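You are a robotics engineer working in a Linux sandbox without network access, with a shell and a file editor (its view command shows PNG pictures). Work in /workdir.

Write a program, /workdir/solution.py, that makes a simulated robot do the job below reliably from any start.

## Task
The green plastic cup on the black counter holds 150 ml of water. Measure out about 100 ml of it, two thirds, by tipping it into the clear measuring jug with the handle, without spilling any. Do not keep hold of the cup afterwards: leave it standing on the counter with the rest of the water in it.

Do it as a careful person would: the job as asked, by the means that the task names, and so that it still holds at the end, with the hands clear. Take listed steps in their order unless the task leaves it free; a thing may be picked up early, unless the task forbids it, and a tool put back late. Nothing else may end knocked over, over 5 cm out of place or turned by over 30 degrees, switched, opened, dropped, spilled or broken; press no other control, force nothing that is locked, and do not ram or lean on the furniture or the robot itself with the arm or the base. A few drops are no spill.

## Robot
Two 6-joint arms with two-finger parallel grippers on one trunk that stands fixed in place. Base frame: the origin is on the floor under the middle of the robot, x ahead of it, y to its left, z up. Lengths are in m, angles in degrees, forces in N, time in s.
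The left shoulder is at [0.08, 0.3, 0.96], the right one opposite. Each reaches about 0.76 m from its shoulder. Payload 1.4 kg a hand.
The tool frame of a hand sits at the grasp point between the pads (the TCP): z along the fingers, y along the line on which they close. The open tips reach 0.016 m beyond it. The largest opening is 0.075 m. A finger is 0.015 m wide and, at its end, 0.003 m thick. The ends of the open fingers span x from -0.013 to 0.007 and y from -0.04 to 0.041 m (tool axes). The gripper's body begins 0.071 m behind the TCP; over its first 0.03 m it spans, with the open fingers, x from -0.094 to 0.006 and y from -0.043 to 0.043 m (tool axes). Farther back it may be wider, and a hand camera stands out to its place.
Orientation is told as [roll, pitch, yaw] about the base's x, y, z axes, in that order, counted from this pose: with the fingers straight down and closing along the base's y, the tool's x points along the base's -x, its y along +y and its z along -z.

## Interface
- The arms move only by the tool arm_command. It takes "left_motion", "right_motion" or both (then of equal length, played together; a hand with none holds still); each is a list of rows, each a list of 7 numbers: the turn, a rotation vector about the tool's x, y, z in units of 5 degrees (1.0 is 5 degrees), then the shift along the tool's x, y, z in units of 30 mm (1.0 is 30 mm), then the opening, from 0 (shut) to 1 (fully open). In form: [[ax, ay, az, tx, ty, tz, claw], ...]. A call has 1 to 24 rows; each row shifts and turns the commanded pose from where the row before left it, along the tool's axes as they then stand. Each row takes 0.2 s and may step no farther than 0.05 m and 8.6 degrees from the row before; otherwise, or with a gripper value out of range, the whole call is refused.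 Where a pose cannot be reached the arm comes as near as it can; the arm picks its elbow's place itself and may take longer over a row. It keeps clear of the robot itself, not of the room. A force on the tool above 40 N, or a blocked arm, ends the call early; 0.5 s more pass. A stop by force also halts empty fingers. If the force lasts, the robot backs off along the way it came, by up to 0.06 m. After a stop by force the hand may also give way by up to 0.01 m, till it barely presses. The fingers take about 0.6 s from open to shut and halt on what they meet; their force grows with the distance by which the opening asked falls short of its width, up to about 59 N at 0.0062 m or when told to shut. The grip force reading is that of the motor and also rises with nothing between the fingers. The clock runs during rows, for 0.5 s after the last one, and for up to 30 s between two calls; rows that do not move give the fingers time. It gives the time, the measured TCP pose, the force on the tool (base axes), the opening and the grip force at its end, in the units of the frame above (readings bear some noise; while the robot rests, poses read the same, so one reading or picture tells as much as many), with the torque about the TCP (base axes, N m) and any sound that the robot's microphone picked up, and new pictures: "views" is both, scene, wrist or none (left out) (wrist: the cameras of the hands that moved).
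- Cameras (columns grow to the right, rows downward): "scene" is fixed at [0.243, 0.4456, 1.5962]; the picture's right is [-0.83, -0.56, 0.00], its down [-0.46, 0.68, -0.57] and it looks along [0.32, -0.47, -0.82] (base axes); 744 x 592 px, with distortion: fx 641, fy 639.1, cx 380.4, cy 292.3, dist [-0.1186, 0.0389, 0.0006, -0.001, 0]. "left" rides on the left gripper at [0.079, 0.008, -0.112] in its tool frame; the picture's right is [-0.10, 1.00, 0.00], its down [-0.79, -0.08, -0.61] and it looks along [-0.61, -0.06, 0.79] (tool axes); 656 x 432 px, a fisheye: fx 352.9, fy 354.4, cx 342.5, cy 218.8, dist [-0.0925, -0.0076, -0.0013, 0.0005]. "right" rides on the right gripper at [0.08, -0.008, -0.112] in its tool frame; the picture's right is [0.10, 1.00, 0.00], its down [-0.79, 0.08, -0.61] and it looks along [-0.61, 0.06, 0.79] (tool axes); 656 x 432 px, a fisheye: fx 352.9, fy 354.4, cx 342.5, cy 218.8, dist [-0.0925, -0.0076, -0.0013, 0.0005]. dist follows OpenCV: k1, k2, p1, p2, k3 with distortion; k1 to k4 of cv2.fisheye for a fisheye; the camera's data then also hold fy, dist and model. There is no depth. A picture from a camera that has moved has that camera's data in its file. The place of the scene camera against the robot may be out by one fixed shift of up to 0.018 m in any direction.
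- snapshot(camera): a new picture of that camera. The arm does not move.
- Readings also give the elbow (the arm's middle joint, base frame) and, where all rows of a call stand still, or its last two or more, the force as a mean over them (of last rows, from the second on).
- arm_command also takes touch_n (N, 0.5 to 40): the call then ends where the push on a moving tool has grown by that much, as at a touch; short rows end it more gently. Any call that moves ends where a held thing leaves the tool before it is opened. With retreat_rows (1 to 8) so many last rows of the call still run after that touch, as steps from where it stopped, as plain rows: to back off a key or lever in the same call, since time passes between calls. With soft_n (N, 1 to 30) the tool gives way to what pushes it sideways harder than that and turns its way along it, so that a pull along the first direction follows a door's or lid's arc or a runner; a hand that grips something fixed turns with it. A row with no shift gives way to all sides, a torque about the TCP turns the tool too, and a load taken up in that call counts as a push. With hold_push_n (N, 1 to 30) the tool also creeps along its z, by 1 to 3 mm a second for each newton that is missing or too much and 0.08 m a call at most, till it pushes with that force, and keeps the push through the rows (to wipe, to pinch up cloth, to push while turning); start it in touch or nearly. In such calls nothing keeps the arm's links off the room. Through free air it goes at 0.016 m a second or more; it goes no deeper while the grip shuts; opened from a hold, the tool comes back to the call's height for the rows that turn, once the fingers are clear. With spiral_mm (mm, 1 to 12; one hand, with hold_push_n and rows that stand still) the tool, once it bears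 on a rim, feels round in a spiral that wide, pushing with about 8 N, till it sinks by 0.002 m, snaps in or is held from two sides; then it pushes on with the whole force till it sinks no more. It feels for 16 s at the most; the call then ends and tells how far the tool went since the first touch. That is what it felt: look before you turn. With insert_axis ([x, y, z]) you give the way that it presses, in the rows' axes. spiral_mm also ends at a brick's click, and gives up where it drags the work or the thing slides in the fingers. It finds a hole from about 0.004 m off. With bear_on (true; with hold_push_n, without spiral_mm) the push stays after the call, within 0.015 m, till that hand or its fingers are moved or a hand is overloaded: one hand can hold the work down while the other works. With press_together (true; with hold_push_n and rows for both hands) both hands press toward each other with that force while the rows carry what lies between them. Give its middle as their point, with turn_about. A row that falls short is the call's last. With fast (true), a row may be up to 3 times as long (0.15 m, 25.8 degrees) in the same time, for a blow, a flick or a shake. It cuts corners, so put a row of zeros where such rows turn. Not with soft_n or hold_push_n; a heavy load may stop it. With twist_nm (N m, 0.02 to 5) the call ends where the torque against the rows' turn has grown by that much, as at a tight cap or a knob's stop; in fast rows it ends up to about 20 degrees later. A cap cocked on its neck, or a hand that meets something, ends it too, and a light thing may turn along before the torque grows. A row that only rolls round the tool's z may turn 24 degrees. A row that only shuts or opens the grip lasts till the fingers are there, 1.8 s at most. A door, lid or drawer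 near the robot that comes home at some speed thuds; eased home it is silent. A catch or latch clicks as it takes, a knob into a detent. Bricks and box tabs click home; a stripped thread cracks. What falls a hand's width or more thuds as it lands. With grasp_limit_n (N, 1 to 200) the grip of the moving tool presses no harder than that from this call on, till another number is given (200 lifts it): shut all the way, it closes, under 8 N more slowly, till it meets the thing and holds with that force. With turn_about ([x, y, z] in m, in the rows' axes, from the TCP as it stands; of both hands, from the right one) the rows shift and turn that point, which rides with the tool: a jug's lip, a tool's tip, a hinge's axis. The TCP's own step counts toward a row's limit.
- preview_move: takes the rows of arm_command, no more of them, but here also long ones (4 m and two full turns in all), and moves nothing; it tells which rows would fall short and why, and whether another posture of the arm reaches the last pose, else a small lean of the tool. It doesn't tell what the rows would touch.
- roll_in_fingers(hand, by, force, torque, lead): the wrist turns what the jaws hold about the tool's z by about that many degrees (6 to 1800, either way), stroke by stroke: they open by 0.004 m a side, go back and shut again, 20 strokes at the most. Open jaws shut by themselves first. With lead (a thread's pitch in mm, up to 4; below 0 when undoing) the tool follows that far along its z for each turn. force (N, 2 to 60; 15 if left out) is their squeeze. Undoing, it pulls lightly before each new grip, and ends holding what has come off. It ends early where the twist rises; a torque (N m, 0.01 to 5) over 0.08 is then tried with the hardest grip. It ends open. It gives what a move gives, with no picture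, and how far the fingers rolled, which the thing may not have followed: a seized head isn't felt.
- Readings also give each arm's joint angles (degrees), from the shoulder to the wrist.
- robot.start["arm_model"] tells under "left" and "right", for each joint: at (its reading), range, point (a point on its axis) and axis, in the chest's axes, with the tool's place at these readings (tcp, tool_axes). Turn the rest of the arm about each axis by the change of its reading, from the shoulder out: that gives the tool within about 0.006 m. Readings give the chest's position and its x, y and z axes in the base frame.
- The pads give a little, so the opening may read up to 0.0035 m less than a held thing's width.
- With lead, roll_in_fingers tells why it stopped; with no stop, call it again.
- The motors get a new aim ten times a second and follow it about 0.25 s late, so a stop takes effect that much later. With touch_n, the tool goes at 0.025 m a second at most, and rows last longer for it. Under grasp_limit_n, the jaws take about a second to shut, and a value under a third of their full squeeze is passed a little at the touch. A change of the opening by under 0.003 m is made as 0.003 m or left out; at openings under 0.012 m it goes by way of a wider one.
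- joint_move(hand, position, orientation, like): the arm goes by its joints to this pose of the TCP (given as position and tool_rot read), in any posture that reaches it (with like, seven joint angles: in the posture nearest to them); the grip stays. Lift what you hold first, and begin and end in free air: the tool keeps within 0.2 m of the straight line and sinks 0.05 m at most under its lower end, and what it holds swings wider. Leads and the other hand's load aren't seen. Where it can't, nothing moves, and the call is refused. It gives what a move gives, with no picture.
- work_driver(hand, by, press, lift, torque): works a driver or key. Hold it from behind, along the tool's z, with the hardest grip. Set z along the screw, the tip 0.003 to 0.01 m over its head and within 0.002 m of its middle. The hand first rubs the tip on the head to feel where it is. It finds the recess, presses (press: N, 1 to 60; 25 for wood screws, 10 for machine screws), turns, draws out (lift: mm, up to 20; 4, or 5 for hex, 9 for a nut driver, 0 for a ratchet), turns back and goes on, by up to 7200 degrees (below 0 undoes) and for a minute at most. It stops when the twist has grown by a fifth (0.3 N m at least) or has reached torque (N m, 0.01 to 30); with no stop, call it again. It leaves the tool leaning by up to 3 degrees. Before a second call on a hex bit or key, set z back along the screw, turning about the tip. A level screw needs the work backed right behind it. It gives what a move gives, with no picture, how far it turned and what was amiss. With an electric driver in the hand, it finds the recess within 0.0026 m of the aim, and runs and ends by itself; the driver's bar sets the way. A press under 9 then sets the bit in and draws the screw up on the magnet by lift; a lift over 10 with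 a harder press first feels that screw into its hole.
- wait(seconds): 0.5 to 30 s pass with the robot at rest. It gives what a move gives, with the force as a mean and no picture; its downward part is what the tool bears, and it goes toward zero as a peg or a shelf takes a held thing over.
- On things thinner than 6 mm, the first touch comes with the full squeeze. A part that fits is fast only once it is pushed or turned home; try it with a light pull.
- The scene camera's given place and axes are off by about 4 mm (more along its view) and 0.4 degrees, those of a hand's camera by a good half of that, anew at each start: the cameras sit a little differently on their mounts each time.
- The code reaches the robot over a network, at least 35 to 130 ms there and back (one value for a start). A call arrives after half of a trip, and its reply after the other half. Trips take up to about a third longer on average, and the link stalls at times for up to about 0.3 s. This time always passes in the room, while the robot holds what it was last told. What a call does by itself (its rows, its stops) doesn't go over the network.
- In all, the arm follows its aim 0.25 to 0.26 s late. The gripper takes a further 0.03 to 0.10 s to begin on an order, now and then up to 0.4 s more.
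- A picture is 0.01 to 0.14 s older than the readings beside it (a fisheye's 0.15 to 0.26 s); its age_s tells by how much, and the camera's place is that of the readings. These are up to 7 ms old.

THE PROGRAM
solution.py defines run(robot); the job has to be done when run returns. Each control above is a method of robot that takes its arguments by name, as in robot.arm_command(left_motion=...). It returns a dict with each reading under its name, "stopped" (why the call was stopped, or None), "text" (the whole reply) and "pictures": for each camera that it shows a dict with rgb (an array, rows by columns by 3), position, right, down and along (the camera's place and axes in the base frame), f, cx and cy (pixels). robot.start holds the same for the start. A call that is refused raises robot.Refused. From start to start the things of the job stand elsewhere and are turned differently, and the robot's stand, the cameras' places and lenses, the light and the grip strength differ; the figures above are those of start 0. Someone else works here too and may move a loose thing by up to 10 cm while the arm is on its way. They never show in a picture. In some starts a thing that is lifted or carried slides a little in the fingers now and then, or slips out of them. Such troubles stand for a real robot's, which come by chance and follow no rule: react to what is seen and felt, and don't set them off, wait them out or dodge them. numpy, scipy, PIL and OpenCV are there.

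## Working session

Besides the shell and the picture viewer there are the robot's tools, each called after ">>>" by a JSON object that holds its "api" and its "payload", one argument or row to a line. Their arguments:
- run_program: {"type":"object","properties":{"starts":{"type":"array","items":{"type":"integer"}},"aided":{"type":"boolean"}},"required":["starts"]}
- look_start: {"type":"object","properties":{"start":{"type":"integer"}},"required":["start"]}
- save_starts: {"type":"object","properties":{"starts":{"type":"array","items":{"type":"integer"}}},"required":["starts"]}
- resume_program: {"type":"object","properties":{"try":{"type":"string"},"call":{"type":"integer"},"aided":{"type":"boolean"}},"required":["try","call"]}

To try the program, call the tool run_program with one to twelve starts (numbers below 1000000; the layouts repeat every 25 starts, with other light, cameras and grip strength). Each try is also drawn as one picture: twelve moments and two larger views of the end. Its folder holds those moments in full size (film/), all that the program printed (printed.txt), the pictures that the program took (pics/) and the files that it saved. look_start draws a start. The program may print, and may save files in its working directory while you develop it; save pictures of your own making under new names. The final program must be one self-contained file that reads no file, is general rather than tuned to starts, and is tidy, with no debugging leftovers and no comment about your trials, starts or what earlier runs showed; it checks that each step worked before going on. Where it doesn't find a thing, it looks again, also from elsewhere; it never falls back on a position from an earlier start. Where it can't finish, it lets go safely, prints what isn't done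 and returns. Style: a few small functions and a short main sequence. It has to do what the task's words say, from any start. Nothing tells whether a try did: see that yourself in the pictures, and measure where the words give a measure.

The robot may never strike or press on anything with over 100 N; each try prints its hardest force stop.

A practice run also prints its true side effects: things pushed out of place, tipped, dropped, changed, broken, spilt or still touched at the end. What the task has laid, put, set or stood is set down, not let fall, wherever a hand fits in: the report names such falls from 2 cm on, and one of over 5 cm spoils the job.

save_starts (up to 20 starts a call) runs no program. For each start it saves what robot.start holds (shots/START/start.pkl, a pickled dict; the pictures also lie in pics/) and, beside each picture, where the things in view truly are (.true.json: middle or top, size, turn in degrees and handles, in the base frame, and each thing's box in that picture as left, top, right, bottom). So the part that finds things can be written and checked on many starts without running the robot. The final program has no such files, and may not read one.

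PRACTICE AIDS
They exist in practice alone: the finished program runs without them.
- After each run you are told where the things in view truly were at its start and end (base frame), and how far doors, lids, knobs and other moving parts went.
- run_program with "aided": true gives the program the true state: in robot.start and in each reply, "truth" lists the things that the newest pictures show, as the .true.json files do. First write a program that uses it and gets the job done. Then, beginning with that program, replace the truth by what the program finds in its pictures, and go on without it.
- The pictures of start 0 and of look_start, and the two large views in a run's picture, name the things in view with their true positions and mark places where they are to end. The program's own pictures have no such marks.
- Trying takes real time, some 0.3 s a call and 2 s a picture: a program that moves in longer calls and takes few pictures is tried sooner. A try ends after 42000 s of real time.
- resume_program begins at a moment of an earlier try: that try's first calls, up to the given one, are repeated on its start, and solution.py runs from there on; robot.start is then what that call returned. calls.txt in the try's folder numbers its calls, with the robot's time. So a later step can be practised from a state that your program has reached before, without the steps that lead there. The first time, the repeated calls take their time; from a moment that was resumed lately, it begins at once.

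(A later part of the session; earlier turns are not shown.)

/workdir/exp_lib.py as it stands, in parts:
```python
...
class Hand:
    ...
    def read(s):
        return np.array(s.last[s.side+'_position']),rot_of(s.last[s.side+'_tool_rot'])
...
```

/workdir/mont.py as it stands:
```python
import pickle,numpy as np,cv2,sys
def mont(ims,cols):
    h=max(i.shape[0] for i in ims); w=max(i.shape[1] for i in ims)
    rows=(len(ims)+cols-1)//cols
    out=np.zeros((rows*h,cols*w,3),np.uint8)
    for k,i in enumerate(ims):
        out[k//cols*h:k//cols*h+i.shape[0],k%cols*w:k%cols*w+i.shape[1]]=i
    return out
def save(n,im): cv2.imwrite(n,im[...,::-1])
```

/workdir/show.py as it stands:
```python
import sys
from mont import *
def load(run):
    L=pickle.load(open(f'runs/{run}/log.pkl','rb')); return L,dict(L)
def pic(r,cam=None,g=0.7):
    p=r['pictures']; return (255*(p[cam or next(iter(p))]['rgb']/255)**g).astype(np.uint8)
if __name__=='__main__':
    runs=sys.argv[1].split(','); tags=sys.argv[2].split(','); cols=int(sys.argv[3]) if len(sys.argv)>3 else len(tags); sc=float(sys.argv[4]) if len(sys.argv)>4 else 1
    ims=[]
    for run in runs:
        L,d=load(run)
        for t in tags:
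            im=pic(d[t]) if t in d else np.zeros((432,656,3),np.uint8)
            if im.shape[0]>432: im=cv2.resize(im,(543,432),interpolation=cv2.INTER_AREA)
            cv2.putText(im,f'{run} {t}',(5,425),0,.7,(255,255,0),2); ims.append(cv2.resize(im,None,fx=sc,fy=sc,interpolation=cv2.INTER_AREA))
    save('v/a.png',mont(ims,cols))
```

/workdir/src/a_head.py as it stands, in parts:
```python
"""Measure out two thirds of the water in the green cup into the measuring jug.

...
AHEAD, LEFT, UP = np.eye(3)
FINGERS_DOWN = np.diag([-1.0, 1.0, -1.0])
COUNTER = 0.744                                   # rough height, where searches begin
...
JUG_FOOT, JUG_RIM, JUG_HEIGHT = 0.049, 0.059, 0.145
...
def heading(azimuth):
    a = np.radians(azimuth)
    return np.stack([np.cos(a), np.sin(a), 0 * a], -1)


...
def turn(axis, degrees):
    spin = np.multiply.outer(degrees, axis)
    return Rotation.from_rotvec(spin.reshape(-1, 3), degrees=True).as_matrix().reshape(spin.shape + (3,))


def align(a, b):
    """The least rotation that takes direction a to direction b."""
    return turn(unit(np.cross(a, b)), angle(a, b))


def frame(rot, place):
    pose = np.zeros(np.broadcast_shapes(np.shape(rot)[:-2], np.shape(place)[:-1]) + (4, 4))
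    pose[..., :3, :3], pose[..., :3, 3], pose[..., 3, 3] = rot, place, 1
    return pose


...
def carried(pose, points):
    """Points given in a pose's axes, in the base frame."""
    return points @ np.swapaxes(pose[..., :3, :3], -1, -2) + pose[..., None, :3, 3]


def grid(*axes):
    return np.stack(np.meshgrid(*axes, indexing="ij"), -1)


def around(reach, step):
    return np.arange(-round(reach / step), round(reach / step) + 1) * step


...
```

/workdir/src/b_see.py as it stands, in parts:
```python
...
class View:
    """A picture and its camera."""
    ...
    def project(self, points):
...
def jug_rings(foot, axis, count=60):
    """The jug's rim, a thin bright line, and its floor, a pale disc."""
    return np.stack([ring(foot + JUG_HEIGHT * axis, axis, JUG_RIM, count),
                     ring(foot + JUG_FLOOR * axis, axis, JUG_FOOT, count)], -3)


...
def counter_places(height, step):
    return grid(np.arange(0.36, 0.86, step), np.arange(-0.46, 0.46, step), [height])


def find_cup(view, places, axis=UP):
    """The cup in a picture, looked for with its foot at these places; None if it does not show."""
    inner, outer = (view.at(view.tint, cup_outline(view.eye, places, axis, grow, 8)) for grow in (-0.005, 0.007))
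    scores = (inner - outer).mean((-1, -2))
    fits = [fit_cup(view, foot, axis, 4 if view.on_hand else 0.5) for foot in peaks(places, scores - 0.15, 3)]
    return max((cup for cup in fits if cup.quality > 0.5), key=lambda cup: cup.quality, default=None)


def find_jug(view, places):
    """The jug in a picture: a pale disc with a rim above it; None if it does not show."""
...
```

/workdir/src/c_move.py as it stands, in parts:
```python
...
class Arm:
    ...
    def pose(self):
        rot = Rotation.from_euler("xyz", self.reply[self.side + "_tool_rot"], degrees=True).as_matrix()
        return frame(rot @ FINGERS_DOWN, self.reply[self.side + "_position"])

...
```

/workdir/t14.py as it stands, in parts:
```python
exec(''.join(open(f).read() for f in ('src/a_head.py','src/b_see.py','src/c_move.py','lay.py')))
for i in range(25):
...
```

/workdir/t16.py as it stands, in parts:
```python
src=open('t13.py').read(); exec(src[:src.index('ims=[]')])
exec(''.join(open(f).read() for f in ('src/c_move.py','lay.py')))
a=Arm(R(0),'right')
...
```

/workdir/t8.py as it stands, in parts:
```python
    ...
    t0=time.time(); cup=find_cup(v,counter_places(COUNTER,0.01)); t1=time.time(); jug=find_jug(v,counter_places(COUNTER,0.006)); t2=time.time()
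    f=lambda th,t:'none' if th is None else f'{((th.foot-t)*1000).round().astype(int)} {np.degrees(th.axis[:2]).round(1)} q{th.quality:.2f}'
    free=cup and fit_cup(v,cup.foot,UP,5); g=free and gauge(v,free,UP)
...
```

```bash
cd /workdir && python3 show.py 009_start18,009_start24,009_start7,009_start34 grip,lift,ready,back,down 5 0.6; python3 - <<'E'
from show import *
for i in (1,18,24,7,34,3):
    L,d=load(f'009_start{i}'); side=next(iter(d['grip']['pictures'])); o=f'{i} '
    last=None
    for t,r in L:
        if side+'_width' in r and 'time' in r: last=r
        if t in('grip','lift','sight','ready','back','down','open'):
            c=[x for x in r['truth'] if x['name']=='plastic cup'][0]
            o+=f"| {t} dz{(c['centre'][2]-last[side+'_position'][2])*1000:.0f} t{c['tilt']} F{last[side+'_grasp_force']} "
    print(o)
E
```

```text
1 | grip dz11 t0 F17.3 | lift dz-6 t2 F21.4 | down dz-3 t1 F20.6 | open dz11 t0 F0.0 
18 | grip dz-12 t0 F20.7 | lift dz-35 t2 F20.8 | sight dz-30 t46 F21.5 | ready dz-30 t47 F20.7 | back dz-36 t3 F20.5 | down dz-32 t8 F18.8 | open dz-22 t0 F0.0 
24 | grip dz-9 t0 F16.5 | lift dz-31 t4 F16.9 | sight dz-26 t45 F16.8 | ready dz-25 t46 F16.2 | back dz-31 t1 F16.8 | down dz-29 t2 F16.8 | open dz-13 t0 F0.1 
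7 | grip dz-2 t0 F16.8 | lift dz-4 t3 F16.6 | sight dz-7 t43 F16.4 | ready dz-8 t44 F16.8 | back dz-2 t3 F17.2 | down dz0 t2 F16.7 | open dz-1 t0 F0.1 
34 | grip dz5 t0 F16.3 | lift dz6 t7 F15.6 | sight dz6 t38 F15.4 | ready dz7 t42 F15.5 | back dz10 t6 F15.7 | down dz14 t6 F16.1 | open dz12 t0 F0.1 
3 | grip dz-4 t0 F21.3 | lift dz-5 t2 F20.7 | sight dz-2 t39 F20.8 | ready dz-2 t43 F20.7 | back dz-4 t2 F20.6 | down dz-3 t1 F21.0 | open dz-4 t0 F0.1 
```

View /workdir/v/a.png

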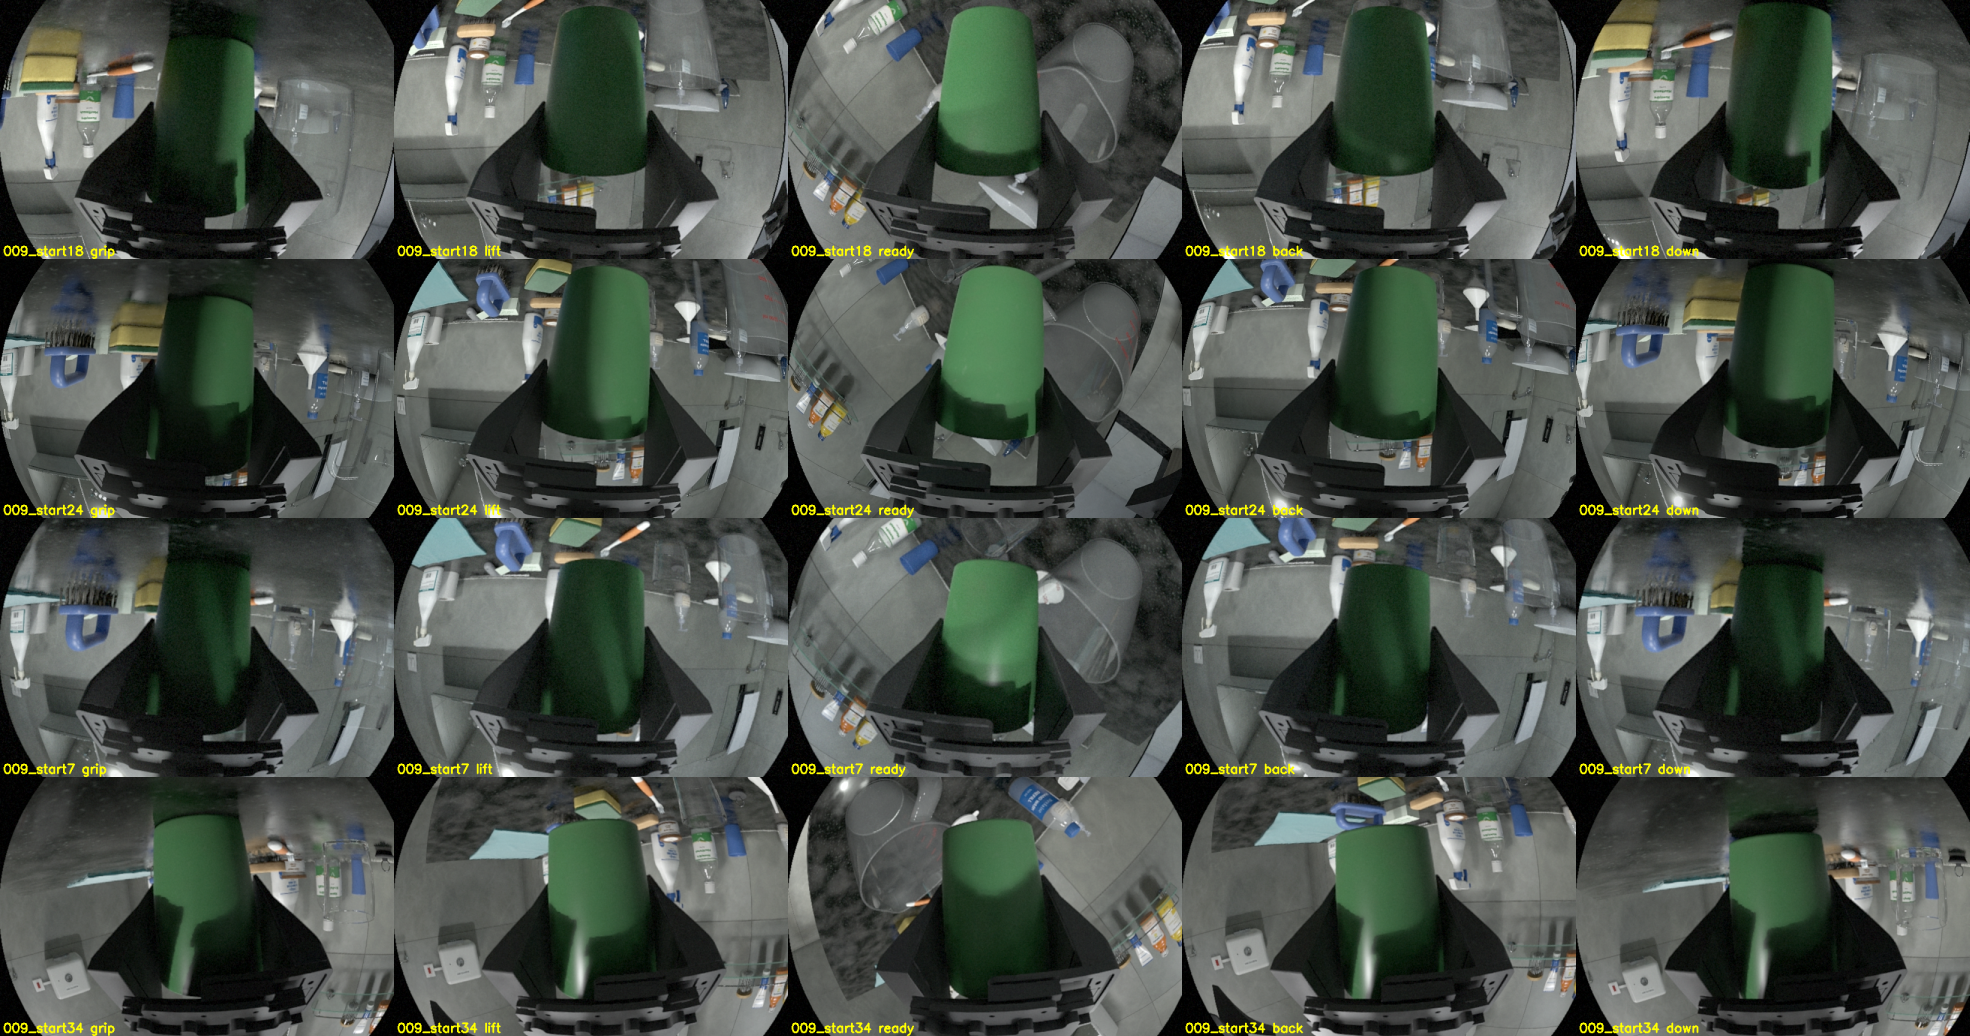

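```bash
cd /workdir && cat > data.py <<'E'
import glob,time,sys
from show import *
exec(''.join(open(f).read() for f in ('src/a_head.py','src/b_see.py','src/c_move.py')))
def tr(r,name):
    for th in r.get('truth') or []:
        if th['name']==name: return th
def items(pattern,tags):
    """(run, tag, picture, cup truth, jug foot, jug yaw, last motion reply, side)"""
    for f in sorted(sum((glob.glob(f'runs/{p}/log.pkl') for p in pattern.split(',')),[]),key=lambda f:(f[5:8],int(f.split('start')[1].split('/')[0]))):
        L=pickle.load(open(f,'rb')); c=j=last=None
        for t,r in L:
            c=tr(r,'plastic cup') or c; j=tr(r,'measuring jug') or j
            if 'time' in r: last=r
            if t in tags and r.get('pictures'):
                side=next(iter(r['pictures'])); jf=j and np.array(j['centre'])-0.0135*heading(j['yaw'])-0.072*UP
                yield f[5:-8].replace('_start','/'),t,r['pictures'][side],c,jf,j and j['yaw'],last,side
def tool(last,side): return frame(Rotation.from_euler('xyz',last[side+'_tool_rot'],degrees=True).as_matrix()@FINGERS_DOWN,last[side+'_position'])
def fmt(th,t): return 'none' if th is None else f'{((th.foot-t)*1000).round().astype(int)} {np.degrees(th.axis[:2]).round(1)} q{th.quality:.2f}'
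def draw(im,v,pts,col=(255,255,0),k=1):
    for q in v.project(pts).reshape(-1,2): cv2.circle(im,tuple(int(round((x+.5)*k-.5)) for x in q),0 if k==1 else 1,col,-1)
def gam(p,g=.7): return (255*(p['rgb']/255)**g).astype(np.uint8)
D='008*,009*'
E
cat > t17.py <<'E'
from data import *
for run,t,p,c,jf,yaw,last,side in items(D,('survey_right','survey_left','sight')):
    v=View(p); t0=time.time()
    if t=='sight': places=jf+grid(around(.07,.006),around(.07,.006),[0.]); cup=None
    else: places=counter_places(COUNTER,0.006); cup=find_cup(v,counter_places(COUNTER,0.01))
    jug=find_jug(v,places)
    print(run,t,'cup',fmt(cup,np.array(c['centre'])-.05*UP),'jug',fmt(jug,jf),'%.1f'%(time.time()-t0))
E
python3 t17.py
```

```text
008/0 survey_right cup [ 10  -9 -14] [1.  1.2] q0.94 jug [ 13 -12 -15] [-0.3 -0.9] q0.70 0.6
008/0 survey_left cup [-15   5 -31] [ 3.2 -0.3] q0.96 jug [-12  10 -32] [ 0.7 -0.8] q0.62 0.5
008/0 sight cup none jug [ -2  10 -12] [ 3.4 -1.4] q0.70 0.4
008/5 survey_right cup [24  5 15] [-2.9 -1.7] q0.90 jug [31 10 21] [-3.9 -2.5] q0.80 0.6
008/5 survey_left cup [52 -5 12] [-1.6  3.1] q0.98 jug [20 -3  6] [-0.6  1.9] q0.76 0.5
008/5 sight cup none jug [13 24 17] [-3.1 -4.4] q0.60 0.4
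009/1 survey_right cup [ -4  -7 -28] [ 4.5 -1.3] q1.00 jug [ 12   2 -12] [ 3.1 -2.6] q0.75 0.6
009/1 survey_left cup [38  4 21] [-2.9  2.2] q0.84 jug [18 -2  9] [-1.9  1.4] q0.68 0.5
009/3 survey_right cup [11  4 -4] [-1.1  0.3] q0.96 jug [ 3 11 -6] [-1.3  0.6] q0.82 0.6
009/3 survey_left cup [11 -6 -3] [0.1 0.9] q0.90 jug [ 2  2 -7] [-1.3 -0.1] q0.67 0.5
009/3 sight cup none jug [ 6 -1 -1] [-0.3  0.5] q0.65 0.4
009/4 survey_right cup [11  9 -6] [ 0.2 -1.6] q0.91 jug [11 13  8] [-0.6 -1.9] q0.80 0.6
009/4 survey_left cup [ 21 -31  26] [-3.7  3.3] q0.95 jug none 0.6
009/4 sight cup none jug [ 3  8 10] [-0.1 -1.8] q0.70 0.4
009/6 survey_right cup [23  8  5] [-1.9  0.7] q0.85 jug [14  9  3] [-2.6  0.7] q0.62 0.6
009/6 survey_left cup [  3 -21 -10] [ 0.8 -7.7] q0.91 jug [ 13 -16   0] [-3.1 -1.7] q0.70 0.5
009/6 sight cup none jug [11 -1 10] [-3.2 -0.9] q0.71 0.4
009/7 survey_right cup [12 -4 -2] [ 0.1 -0.1] q0.85 jug [17 -4  1] [-0.8 -0.8] q0.63 0.7
009/7 survey_left cup [ -7 -27   7] [ 0.5 -3.4] q0.93 jug [  0 -19  12] [-1.7  0.7] q0.65 0.6
009/7 sight cup none jug [7 5 9] [-0.5 -2.1] q0.60 0.4
009/12 survey_right cup [17 13  6] [-1.2 -1.9] q0.90 jug [21 15 23] [-2.1 -2. ] q0.73 0.6
009/12 survey_left cup [-20  -8 -23] [3.9 1.7] q0.84 jug [ -65 -513   -7] [5.4 5.1] q0.52 0.6
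009/12 sight cup none jug [-12  -9 -13] [3.8 1.4] q0.70 0.3
009/15 survey_right cup [26 16  9] [-1.9 -1.9] q0.95 jug none 0.7
009/15 survey_left cup [ 14 -18  18] [0.1 3.1] q0.98 jug [  8 -15   8] [0.1 2.9] q0.73 0.5
009/15 sight cup none jug [  1 -13   6] [0.2 3. ] q0.68 0.4
009/18 survey_right cup [ 26 -10  12] [-1.2 -0.6] q0.95 jug [32 -8 18] [-2.8 -1.7] q0.68 0.6
009/18 survey_left cup [ -9  14 -28] [ 6.7 -1.3] q0.80 jug [-13   4 -34] [5.3 1. ] q0.78 0.6
009/18 sight cup none jug none 0.4
009/20 survey_right cup [ 4 30  1] [ 1.3 -2.8] q0.96 jug [-3 28 16] [-0.1 -4.2] q0.85 0.6
009/20 survey_left cup [ 21 -15  17] [-1.9  1.8] q0.95 jug [ 13 -12  10] [-2.3  2.1] q0.73 0.5
009/20 sight cup none jug [ 11 -10  12] [-2.5  1.9] q0.68 0.3
009/22 survey_right cup [-45  -2 -65] [8.5 1.3] q0.95 jug none 0.6
009/22 survey_left cup [25 12 -3] [-2.3 -0.9] q0.83 jug [ 9 15  6] [-1.5 -1.4] q0.72 0.5
009/22 sight cup none jug [7 3 4] [-1.1 -0.7] q0.67 0.4
009/24 survey_right cup [16 -5  3] [-0.9 -1.7] q0.96 jug [30  4 10] [-1.6 -1.8] q0.73 0.6
009/24 survey_left cup [ -8 -13 -15] [-0.8 -1.6] q0.96 jug [ 1 -1 -8] [-1.6 -1.4] q0.79 0.6
009/24 sight cup none jug [ 4 23 14] [-0.8 -4.1] q0.71 0.4
009/34 survey_right cup [40 16 35] [-7.3  0.4] q0.89 jug [24 12 30] [-7.5 -0.5] q0.79 0.6
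009/34 survey_left cup [ -8   6 -27] [ 1.2 -1.9] q0.98 jug [ -4  10 -13] [ 1.  -2.1] q0.68 0.5
009/34 sight cup none jug [ 0  9 -9] [ 1.  -2.6] q0.63 0.3
```

```bash
cd /workdir && cat > t18.py <<'E'
from data import *
ims=[];ims2=[]
for run,t,p,c,jf,yaw,last,side in items(D,('sight',)):
    v=View(p); jug=find_jug(v,jf+grid(around(.07,.006),around(.07,.006),[0.]))
    im=gam(p,.6)
    if jug:
        F=frame(align(UP,jug.axis)@turn(UP,yaw+180),jug.foot)
        g=grid(np.arange(-.075,.075,.0005),np.arange(-.075,.085,.0005))
        P=carried(F,np.dstack([g[...,1],g[...,0],0*g[...,0]+JUG_HEIGHT]).reshape(-1,3)).reshape(g.shape[:2]+(3,))
        uv=v.project(P).astype(np.float32); r=cv2.remap(im,uv[...,0],uv[...,1],cv2.INTER_CUBIC)
        for a in range(0,360,10):
            for rr in ((59,) if 50<a<310 else (59,65,71)): cv2.circle(r,(int(round(150+2*rr*np.cos(np.radians(a)))),int(round(150+2*rr*np.sin(np.radians(a))))),1,(255,0,0) if rr==59 else (0,255,255),-1)
        cv2.putText(r,run,(5,20),0,.6,(255,255,0),1); ims.append(r)
        draw(im,v,jug_rings(jug.foot,jug.axis,30))
    im=im[:300,356:] if side=='right' else im[:300,:300]
    ims2.append(im)
save('v/a.png',mont(ims+ims2[:12],6))
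E
python3 t18.py
```

```text
(no output)
```

View /workdir/v/a.png

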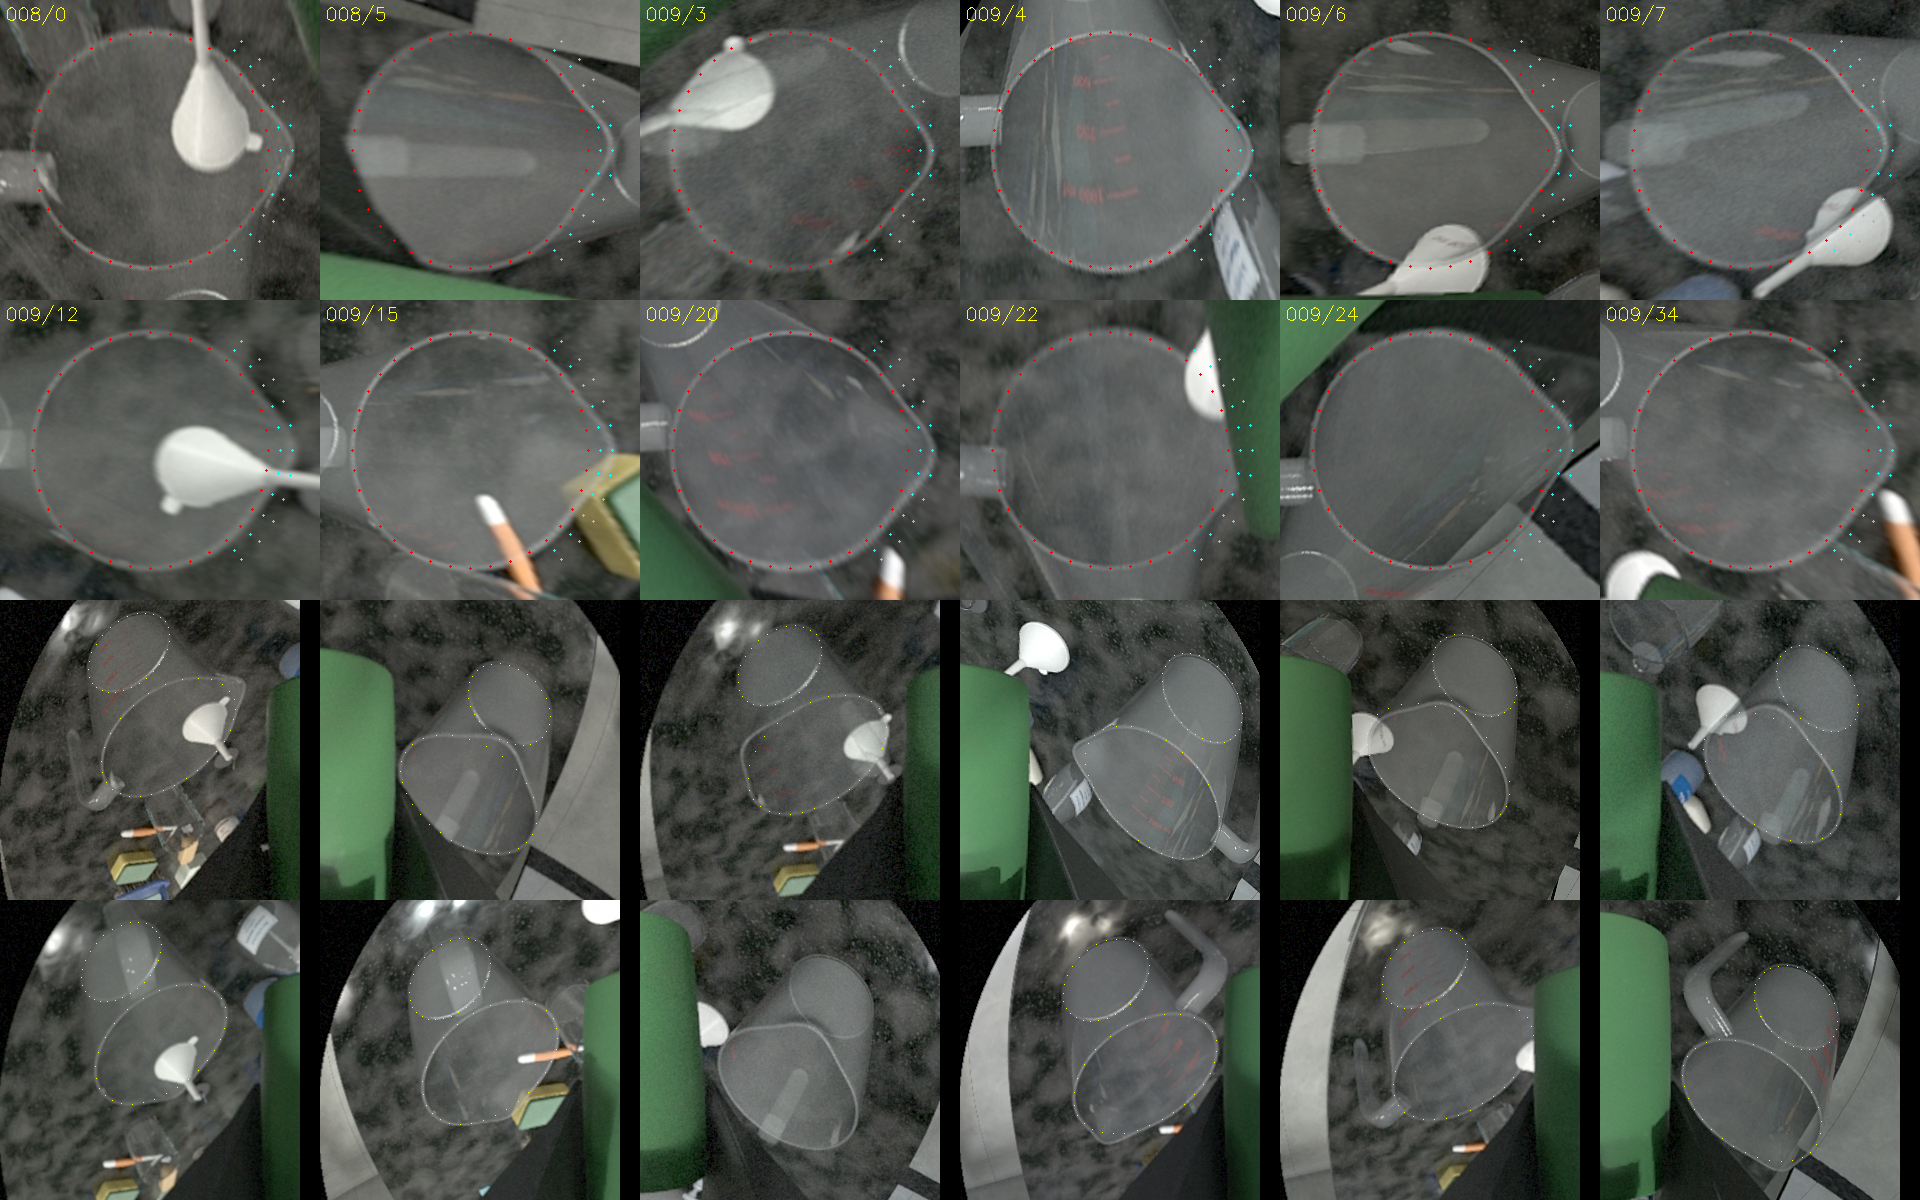

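```bash
cd /workdir; ls; cat src/a_head.py src/b_see.py
```

```text
data.py
dev_log.py
exp1.py
exp2.py
exp3.py
exp4.py
exp_lib.py
kin.py
lay.py
mont.py
pics
runs
shots
show.py
solution.py
src
start0
t1.py
t10.py
t11.py
t12.py
t13.py
t14.py
t15.py
t16.py
t17.py
t18.py
t2.py
t3.py
t4.py
t5.py
t6.py
t7.py
t8.py
t9.py
v
vis.py
"""Measure out two thirds of the water in the green cup into the measuring jug.

One hand takes the cup from the side and tips it briskly, as a slow trickle would
run down the cup's wall. The other hand's camera watches: it sets the cup's lip
over the jug, and gauges the water that is left.
Lengths are in m, angles in degrees, volumes in ml; poses are 4 x 4 matrices.
"""
from collections import namedtuple
from itertools import product

import numpy as np
from scipy.ndimage import gaussian_filter, gaussian_filter1d, map_coordinates, maximum_filter
from scipy.optimize import least_squares
from scipy.spatial.transform import Rotation

AHEAD, LEFT, UP = np.eye(3)
FINGERS_DOWN = np.diag([-1.0, 1.0, -1.0])

COUNTER = 0.744                                   # rough height, where searches begin
CUP_FOOT, CUP_RIM, CUP_HEIGHT = 0.029, 0.037, 0.100   # outer radii and height
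CUP_WALL, CUP_FLOOR = 0.002, 0.003
JUG_FOOT, JUG_RIM, JUG_HEIGHT = 0.049, 0.059, 0.145
JUG_FLOOR, JUG_SPOUT, JUG_HANDLE = 0.003, 0.072, 0.100
FULL, WANTED = 150.0, 100.0

SHOULDER, UPPER_ARM, FOREARM, WRIST_LINK = 0.02, 0.264, 0.2523, 0.074
CROOK = np.radians(13.75)                         # the elbow's reading with the arm stretched
WRIST = np.array([-0.044, 0, -0.1663])            # in the tool's axes, as are the next two
CAMERA = np.array([0.08, 0, -0.112])
HAND = np.array([[x, side * y, z, radius] for side in (-1, 1) for x, y, z, radius in (
    (0, 0.038, 0.005, 0.012), (-0.03, 0.04, -0.04, 0.022), (-0.015, 0.055, -0.08, 0.022),
    (-0.075, 0.055, -0.08, 0.022), (0.08, 0.008, -0.112, 0.022), (-0.044, 0, -0.15, 0.05))])

GRIP_PITCH, GRIP_HEIGHT, GRIP_FORCE = 30, 0.048, 20
STANDOFF, LIFT = 0.12, 0.18
READY_TILT = 42                                   # no water runs out yet
SIGHT_PLACE, POUR_PLACE = (-0.035, 0.008, 0.06), (0.005, 0.008, 0.015)

Thing = namedtuple("Thing", "foot axis quality")


class Trouble(Exception):
    """A step did not work out."""


# ---------------------------------------------------------------- geometry

def unit(v):
    return v / (np.linalg.norm(v, axis=-1, keepdims=True) + 1e-12)


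def dot(a, b):
    return (a * b).sum(-1)


def heading(azimuth):
    a = np.radians(azimuth)
    return np.stack([np.cos(a), np.sin(a), 0 * a], -1)


def bearing(v):
    return np.degrees(np.arctan2(v[..., 1], v[..., 0]))


def angle(a, b):
    return np.degrees(np.arccos(np.clip(dot(unit(a), unit(b)), -1, 1)))


def turn(axis, degrees):
    spin = np.multiply.outer(degrees, axis)
    return Rotation.from_rotvec(spin.reshape(-1, 3), degrees=True).as_matrix().reshape(spin.shape + (3,))


def align(a, b):
    """The least rotation that takes direction a to direction b."""
    return turn(unit(np.cross(a, b)), angle(a, b))


def frame(rot, place):
    pose = np.zeros(np.broadcast_shapes(np.shape(rot)[:-2], np.shape(place)[:-1]) + (4, 4))
    pose[..., :3, :3], pose[..., :3, 3], pose[..., 3, 3] = rot, place, 1
    return pose


def shifted(pose, by):
    return frame(pose[..., :3, :3], pose[..., :3, 3] + by)


def carried(pose, points):
    """Points given in a pose's axes, in the base frame."""
    return points @ np.swapaxes(pose[..., :3, :3], -1, -2) + pose[..., None, :3, 3]


def grid(*axes):
    return np.stack(np.meshgrid(*axes, indexing="ij"), -1)


def around(reach, step):
    return np.arange(-round(reach / step), round(reach / step) + 1) * step


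def ring(centre, axis, radius, count):
    circle = heading(np.arange(count) * 360 / count) @ align(UP, axis).T
    return centre[..., None, :] + radius * circle


# ---------------------------------------------------------------- seeing

class View:
    """A picture and its camera."""

    def __init__(self, picture):
        self.eye = np.array(picture["position"], float)
        self.axes = Rotation.from_matrix([picture[k] for k in ("right", "down", "along")]).as_matrix()
        self.focal = np.array([picture["f"], picture["fy"]])
        self.centre = np.array([picture["cx"], picture["cy"]])
        self.dist, self.on_hand = picture["dist"], picture["model"] == "fisheye"
        rgb = gaussian_filter(picture["rgb"].astype(np.float32), (0.6, 0.6, 0))
        lit = rgb[(rgb.min(2) > 25) & (rgb.max(2) < 230)]
        rgb /= np.median(lit / lit[:, 1:2], 0)                   # the room is mostly grey
        light = 255 * (rgb / 255) ** 2
        self.grey = rgb.mean(2)
        self.tint = np.clip((rgb[..., 1] - rgb[..., ::2].max(2)) / (self.grey + 8), 0, 0.4) / 0.4
        self.green = np.maximum(light[..., 1] - light[..., ::2].max(2), 0)
        self.pale = light[..., ::2].mean(2)

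    def project(self, points):
        x, y, z = np.moveaxis((points - self.eye) @ self.axes.T, -1, 0)
        k = self.dist
        if self.on_hand:
            r = np.hypot(x, y) + 1e-9
            t = np.minimum(np.arctan2(r, z), 1.5)
            gain = t * np.polyval([*k[::-1], 1], t * t) / r
            u, v = x * gain, y * gain
        else:
            x, y = x / np.maximum(z, 1e-3), y / np.maximum(z, 1e-3)
            r2 = np.minimum(x * x + y * y, 1.5)
            gain = np.polyval([k[4], k[1], k[0], 1], r2)
            u = x * gain + 2 * k[2] * x * y + k[3] * (r2 + 2 * x * x)
            v = y * gain + 2 * k[3] * x * y + k[2] * (r2 + 2 * y * y)
        return np.stack([u, v], -1) * self.focal + self.centre

    def at(self, channel, points):
        return sample(channel, self.project(points))


def sample(channel, pixels):
    return map_coordinates(channel, [pixels[..., 1], pixels[..., 0]], order=1, mode="nearest")


def cup_outline(eye, foot, axis, grow=0.0, count=24):
    """The cup's silhouette as seen from eye, in four pieces: side, rim, side, foot."""
    sight = eye - foot
    above = (sight @ axis)[..., None]
    near = sight - above * axis
    flare = (CUP_RIM - CUP_FOOT) / CUP_HEIGHT
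    edge = np.arccos(np.clip((CUP_FOOT + flare * above) / np.linalg.norm(near, axis=-1, keepdims=True), -1, 1))
    t = (np.arange(count) + 0.5) / count
    front, back = edge * (1 - 2 * t), edge + 2 * (np.pi - edge) * t
    arcs = np.stack([edge + 0 * t, np.where(above > CUP_HEIGHT, back, front),
                     -edge + 0 * t, np.where(above > 0, -front, -back)], -2)[..., None]
    rise = np.array([t, 1 + 0 * t, 1 - t, 0 * t])[..., None]
    near = unit(near)[..., None, None, :]
    outward = np.cos(arcs) * near + np.sin(arcs) * np.cross(axis, near)
    return (foot[..., None, None, :] + (rise * (CUP_HEIGHT + 2 * grow) - grow) * axis
            + (CUP_FOOT + grow + flare * CUP_HEIGHT * rise) * outward)


def jug_rings(foot, axis, count=60):
    """The jug's rim, a thin bright line, and its floor, a pale disc."""
    return np.stack([ring(foot + JUG_HEIGHT * axis, axis, JUG_RIM, count),
                     ring(foot + JUG_FLOOR * axis, axis, JUG_FOOT, count)], -3)


def snap(channel, pixels, outward, reach, order):
    """Moves pixels along their normals to a falling step (order 1) or a bright line (order 2)."""
    s = around(reach + 4, 0.5)
    profile = sample(channel, pixels[:, None] + s[:, None] * outward[:, None])
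    response = -2 ** order * gaussian_filter1d(profile, 2, order=order)[:, 7:-7]
    rows, peak = np.arange(len(pixels)), response[:, 1:-1].argmax(1) + 1
    before, top, after = (response[rows, peak + i] for i in (-1, 0, 1))
    fine = np.clip(0.5 * (before - after) / np.minimum(before - 2 * top + after, -1e-9), -1, 1)
    return pixels + (s[7:-7][peak] + 0.5 * fine)[:, None] * outward, top


def normals(pixels, inside):
    """Outward normals of curves in a picture."""
    along = unit(np.gradient(pixels, axis=-2))
    across = along[..., ::-1] * [1, -1]
    return across * np.sign(((pixels - inside) * across).sum((-1, -2), keepdims=True))


def fit(view, curves, measure, foot, axis, reaches, lean):
    """Fits a round thing's curves to the picture. Its axis may be about lean degrees off the given one."""
    doubt = np.array([0.02, 0.02, 0.02, np.radians(lean), np.radians(lean)])
    sideways = align(UP, axis)[:, :2]

    def pose(x):
        return foot + x[:3] * doubt[:3], unit(axis + sideways @ (x[3:] * doubt[3:]))

    def misses(x):
        return ((view.project(curves(*pose(x))).reshape(-1, 2) - found) * outward).sum(1)

    x = np.zeros(5)
    for reach in reaches:
        found, outward, seen = measure(view.project(curves(*pose(x))), reach)
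        x = least_squares(lambda x: np.r_[seen * misses(x), 0.5 * x], x, loss="cauchy",
                          f_scale=max(0.5, reach / 4), max_nfev=15).x
    return Thing(*pose(x), np.mean(seen & (abs(misses(x)) < 1)))


def fit_cup(view, foot, axis, lean):
    def measure(pixels, reach):
        outward = normals(pixels, pixels.mean((0, 1))).reshape(-1, 2)
        found, _ = snap(view.tint if reach > 3 else view.green, pixels.reshape(-1, 2), outward, reach, 1)
        drop = sample(view.tint, found - 2.5 * outward) - sample(view.tint, found + 2.5 * outward)
        return found, outward, drop > 0.15

    size = 0.01 * view.focal[0] / np.linalg.norm(foot + CUP_HEIGHT / 2 * axis - view.eye)
    return fit(view, lambda f, a: cup_outline(view.eye, f, a), measure, foot, axis,
               (round(size) + 2, round(size / 2) + 2, 4, 2, 2), lean)


def fit_jug(view, foot, axis, lean):
    def measure(pixels, reach):
        outward = normals(pixels, pixels.mean(1, keepdims=True))
        rim, bright = snap(view.grey, pixels[0], outward[0], reach, 2)
        floor, step = snap(view.grey, pixels[1], outward[1], reach + 1, 1)
        return np.r_[rim, floor], outward.reshape(-1, 2), np.r_[bright > 1.0, step > 1.2]

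    return fit(view, jug_rings, measure, foot, axis, (4, 3, 2, 2), lean)


def peaks(places, scores, count):
    top = (scores == maximum_filter(scores, 7)) & (scores > 0)
    return places[top][np.argsort(-scores[top])[:count]]


def counter_places(height, step):
    return grid(np.arange(0.36, 0.86, step), np.arange(-0.46, 0.46, step), [height])


def find_cup(view, places, axis=UP):
    """The cup in a picture, looked for with its foot at these places; None if it does not show."""
    inner, outer = (view.at(view.tint, cup_outline(view.eye, places, axis, grow, 8)) for grow in (-0.005, 0.007))
    scores = (inner - outer).mean((-1, -2))
    fits = [fit_cup(view, foot, axis, 4 if view.on_hand else 0.5) for foot in peaks(places, scores - 0.15, 3)]
    return max((cup for cup in fits if cup.quality > 0.5), key=lambda cup: cup.quality, default=None)


def find_jug(view, places):
    """The jug in a picture: a pale disc with a rim above it; None if it does not show."""
    inner, outer = (view.at(view.grey, ring(places, UP, JUG_FOOT + grow, 24)) for grow in (-0.007, 0.007))
    scores = np.clip((inner - outer) / (outer + 20), -0.15, 0.15).mean(-1)
    play = 0.021 if view.on_hand else 0.009
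    nudges = grid(around(play, 0.0015), around(play, 0.0015), [0.0]).reshape(-1, 3)
    guesses = []
    for foot, nearer in product(peaks(places, scores, 6), around(0.08 if view.on_hand else 0.02, 0.02)):
        foot = foot + nearer * (view.eye - foot)
        tops = foot + JUG_HEIGHT * UP + nudges
        rim = view.project(ring(tops, UP, JUG_RIM, 40))
        outward = 2 * normals(rim[0], rim[0].mean(0))
        beside = (sample(view.grey, rim - outward) + sample(view.grey, rim + outward)) / 2
        shine = np.clip(sample(view.grey, rim) - beside, -5, 5).mean(1)
        guesses.append((shine.max(), foot, tops[shine.argmax()]))
    guesses.sort(key=lambda guess: -guess[0])
    fits = [fit_jug(view, top - JUG_HEIGHT * unit(top - foot), unit(top - foot), 10) for _, foot, top in guesses[:3]]
    return max((jug for jug in fits if jug.quality > 0.5 and angle(jug.axis, UP) < 12),
               key=lambda jug: jug.quality, default=None)


def inner_radius(height):
    return CUP_FOOT - CUP_WALL + (CUP_RIM - CUP_FOOT) * height / CUP_HEIGHT


def volume_below(level, tilt):
    """What the tilted cup holds below a level, counted upward from the middle of its foot."""
    heights = np.linspace(CUP_FLOOR, CUP_HEIGHT, 200)
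    radii, t = inner_radius(heights), np.radians(max(tilt, 0.1))
    chord = np.clip((heights * np.cos(t) - level) / np.sin(t) / radii, -1, 1)
    areas = radii ** 2 * (np.arccos(chord) - chord * np.sqrt(1 - chord ** 2))
    return 1e6 * areas.mean() * (CUP_HEIGHT - CUP_FLOOR)


def gauge(view, cup, up):
    """The water in the cup, from where its pale surface meets the green inside; None if that does not show."""
    rot = align(UP, cup.axis)
    eye = (view.eye - cup.foot) @ rot
    mouth = grid(around(CUP_RIM, 0.0003), around(CUP_RIM, 0.0003), [CUP_HEIGHT]).reshape(-1, 3)
    mouth = mouth[np.hypot(*mouth.T[:2]) < CUP_RIM - CUP_WALL - 0.003]
    ray = (mouth - eye) / (eye[2] - CUP_HEIGHT)                   # its step for each metre down the cup
    rim, flare = inner_radius(CUP_HEIGHT), (CUP_RIM - CUP_FOOT) / CUP_HEIGHT
    a = (ray[:, :2] ** 2).sum(1) - flare ** 2
    b = (ray[:, :2] * mouth[:, :2]).sum(1) + rim * flare
    c = (mouth[:, :2] ** 2).sum(1) - rim ** 2
    depth = np.minimum(-c / (b + np.sqrt(np.maximum(b * b - a * c, 0))), CUP_HEIGHT - CUP_FLOOR)
    levels = (mouth + depth[:, None] * ray) @ rot.T @ up          # where each line of sight ends
    pale = view.at(view.pale, cup.foot + mouth @ rot.T)
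    steps = np.arange(np.percentile(levels, 2), np.percentile(levels, 98), 0.00025)
    profile = np.array([np.percentile(pale[abs(levels - level) < 0.0006], 60) for level in steps])
    edge = gaussian_filter1d(profile, 4, order=1).argmin()
    if not 8 <= edge < len(steps) - 8 or profile[max(edge - 12, 0)] < 1.5 * profile[edge:edge + 20].min():
        return None
    return volume_below(steps[edge], angle(cup.axis, up))
```

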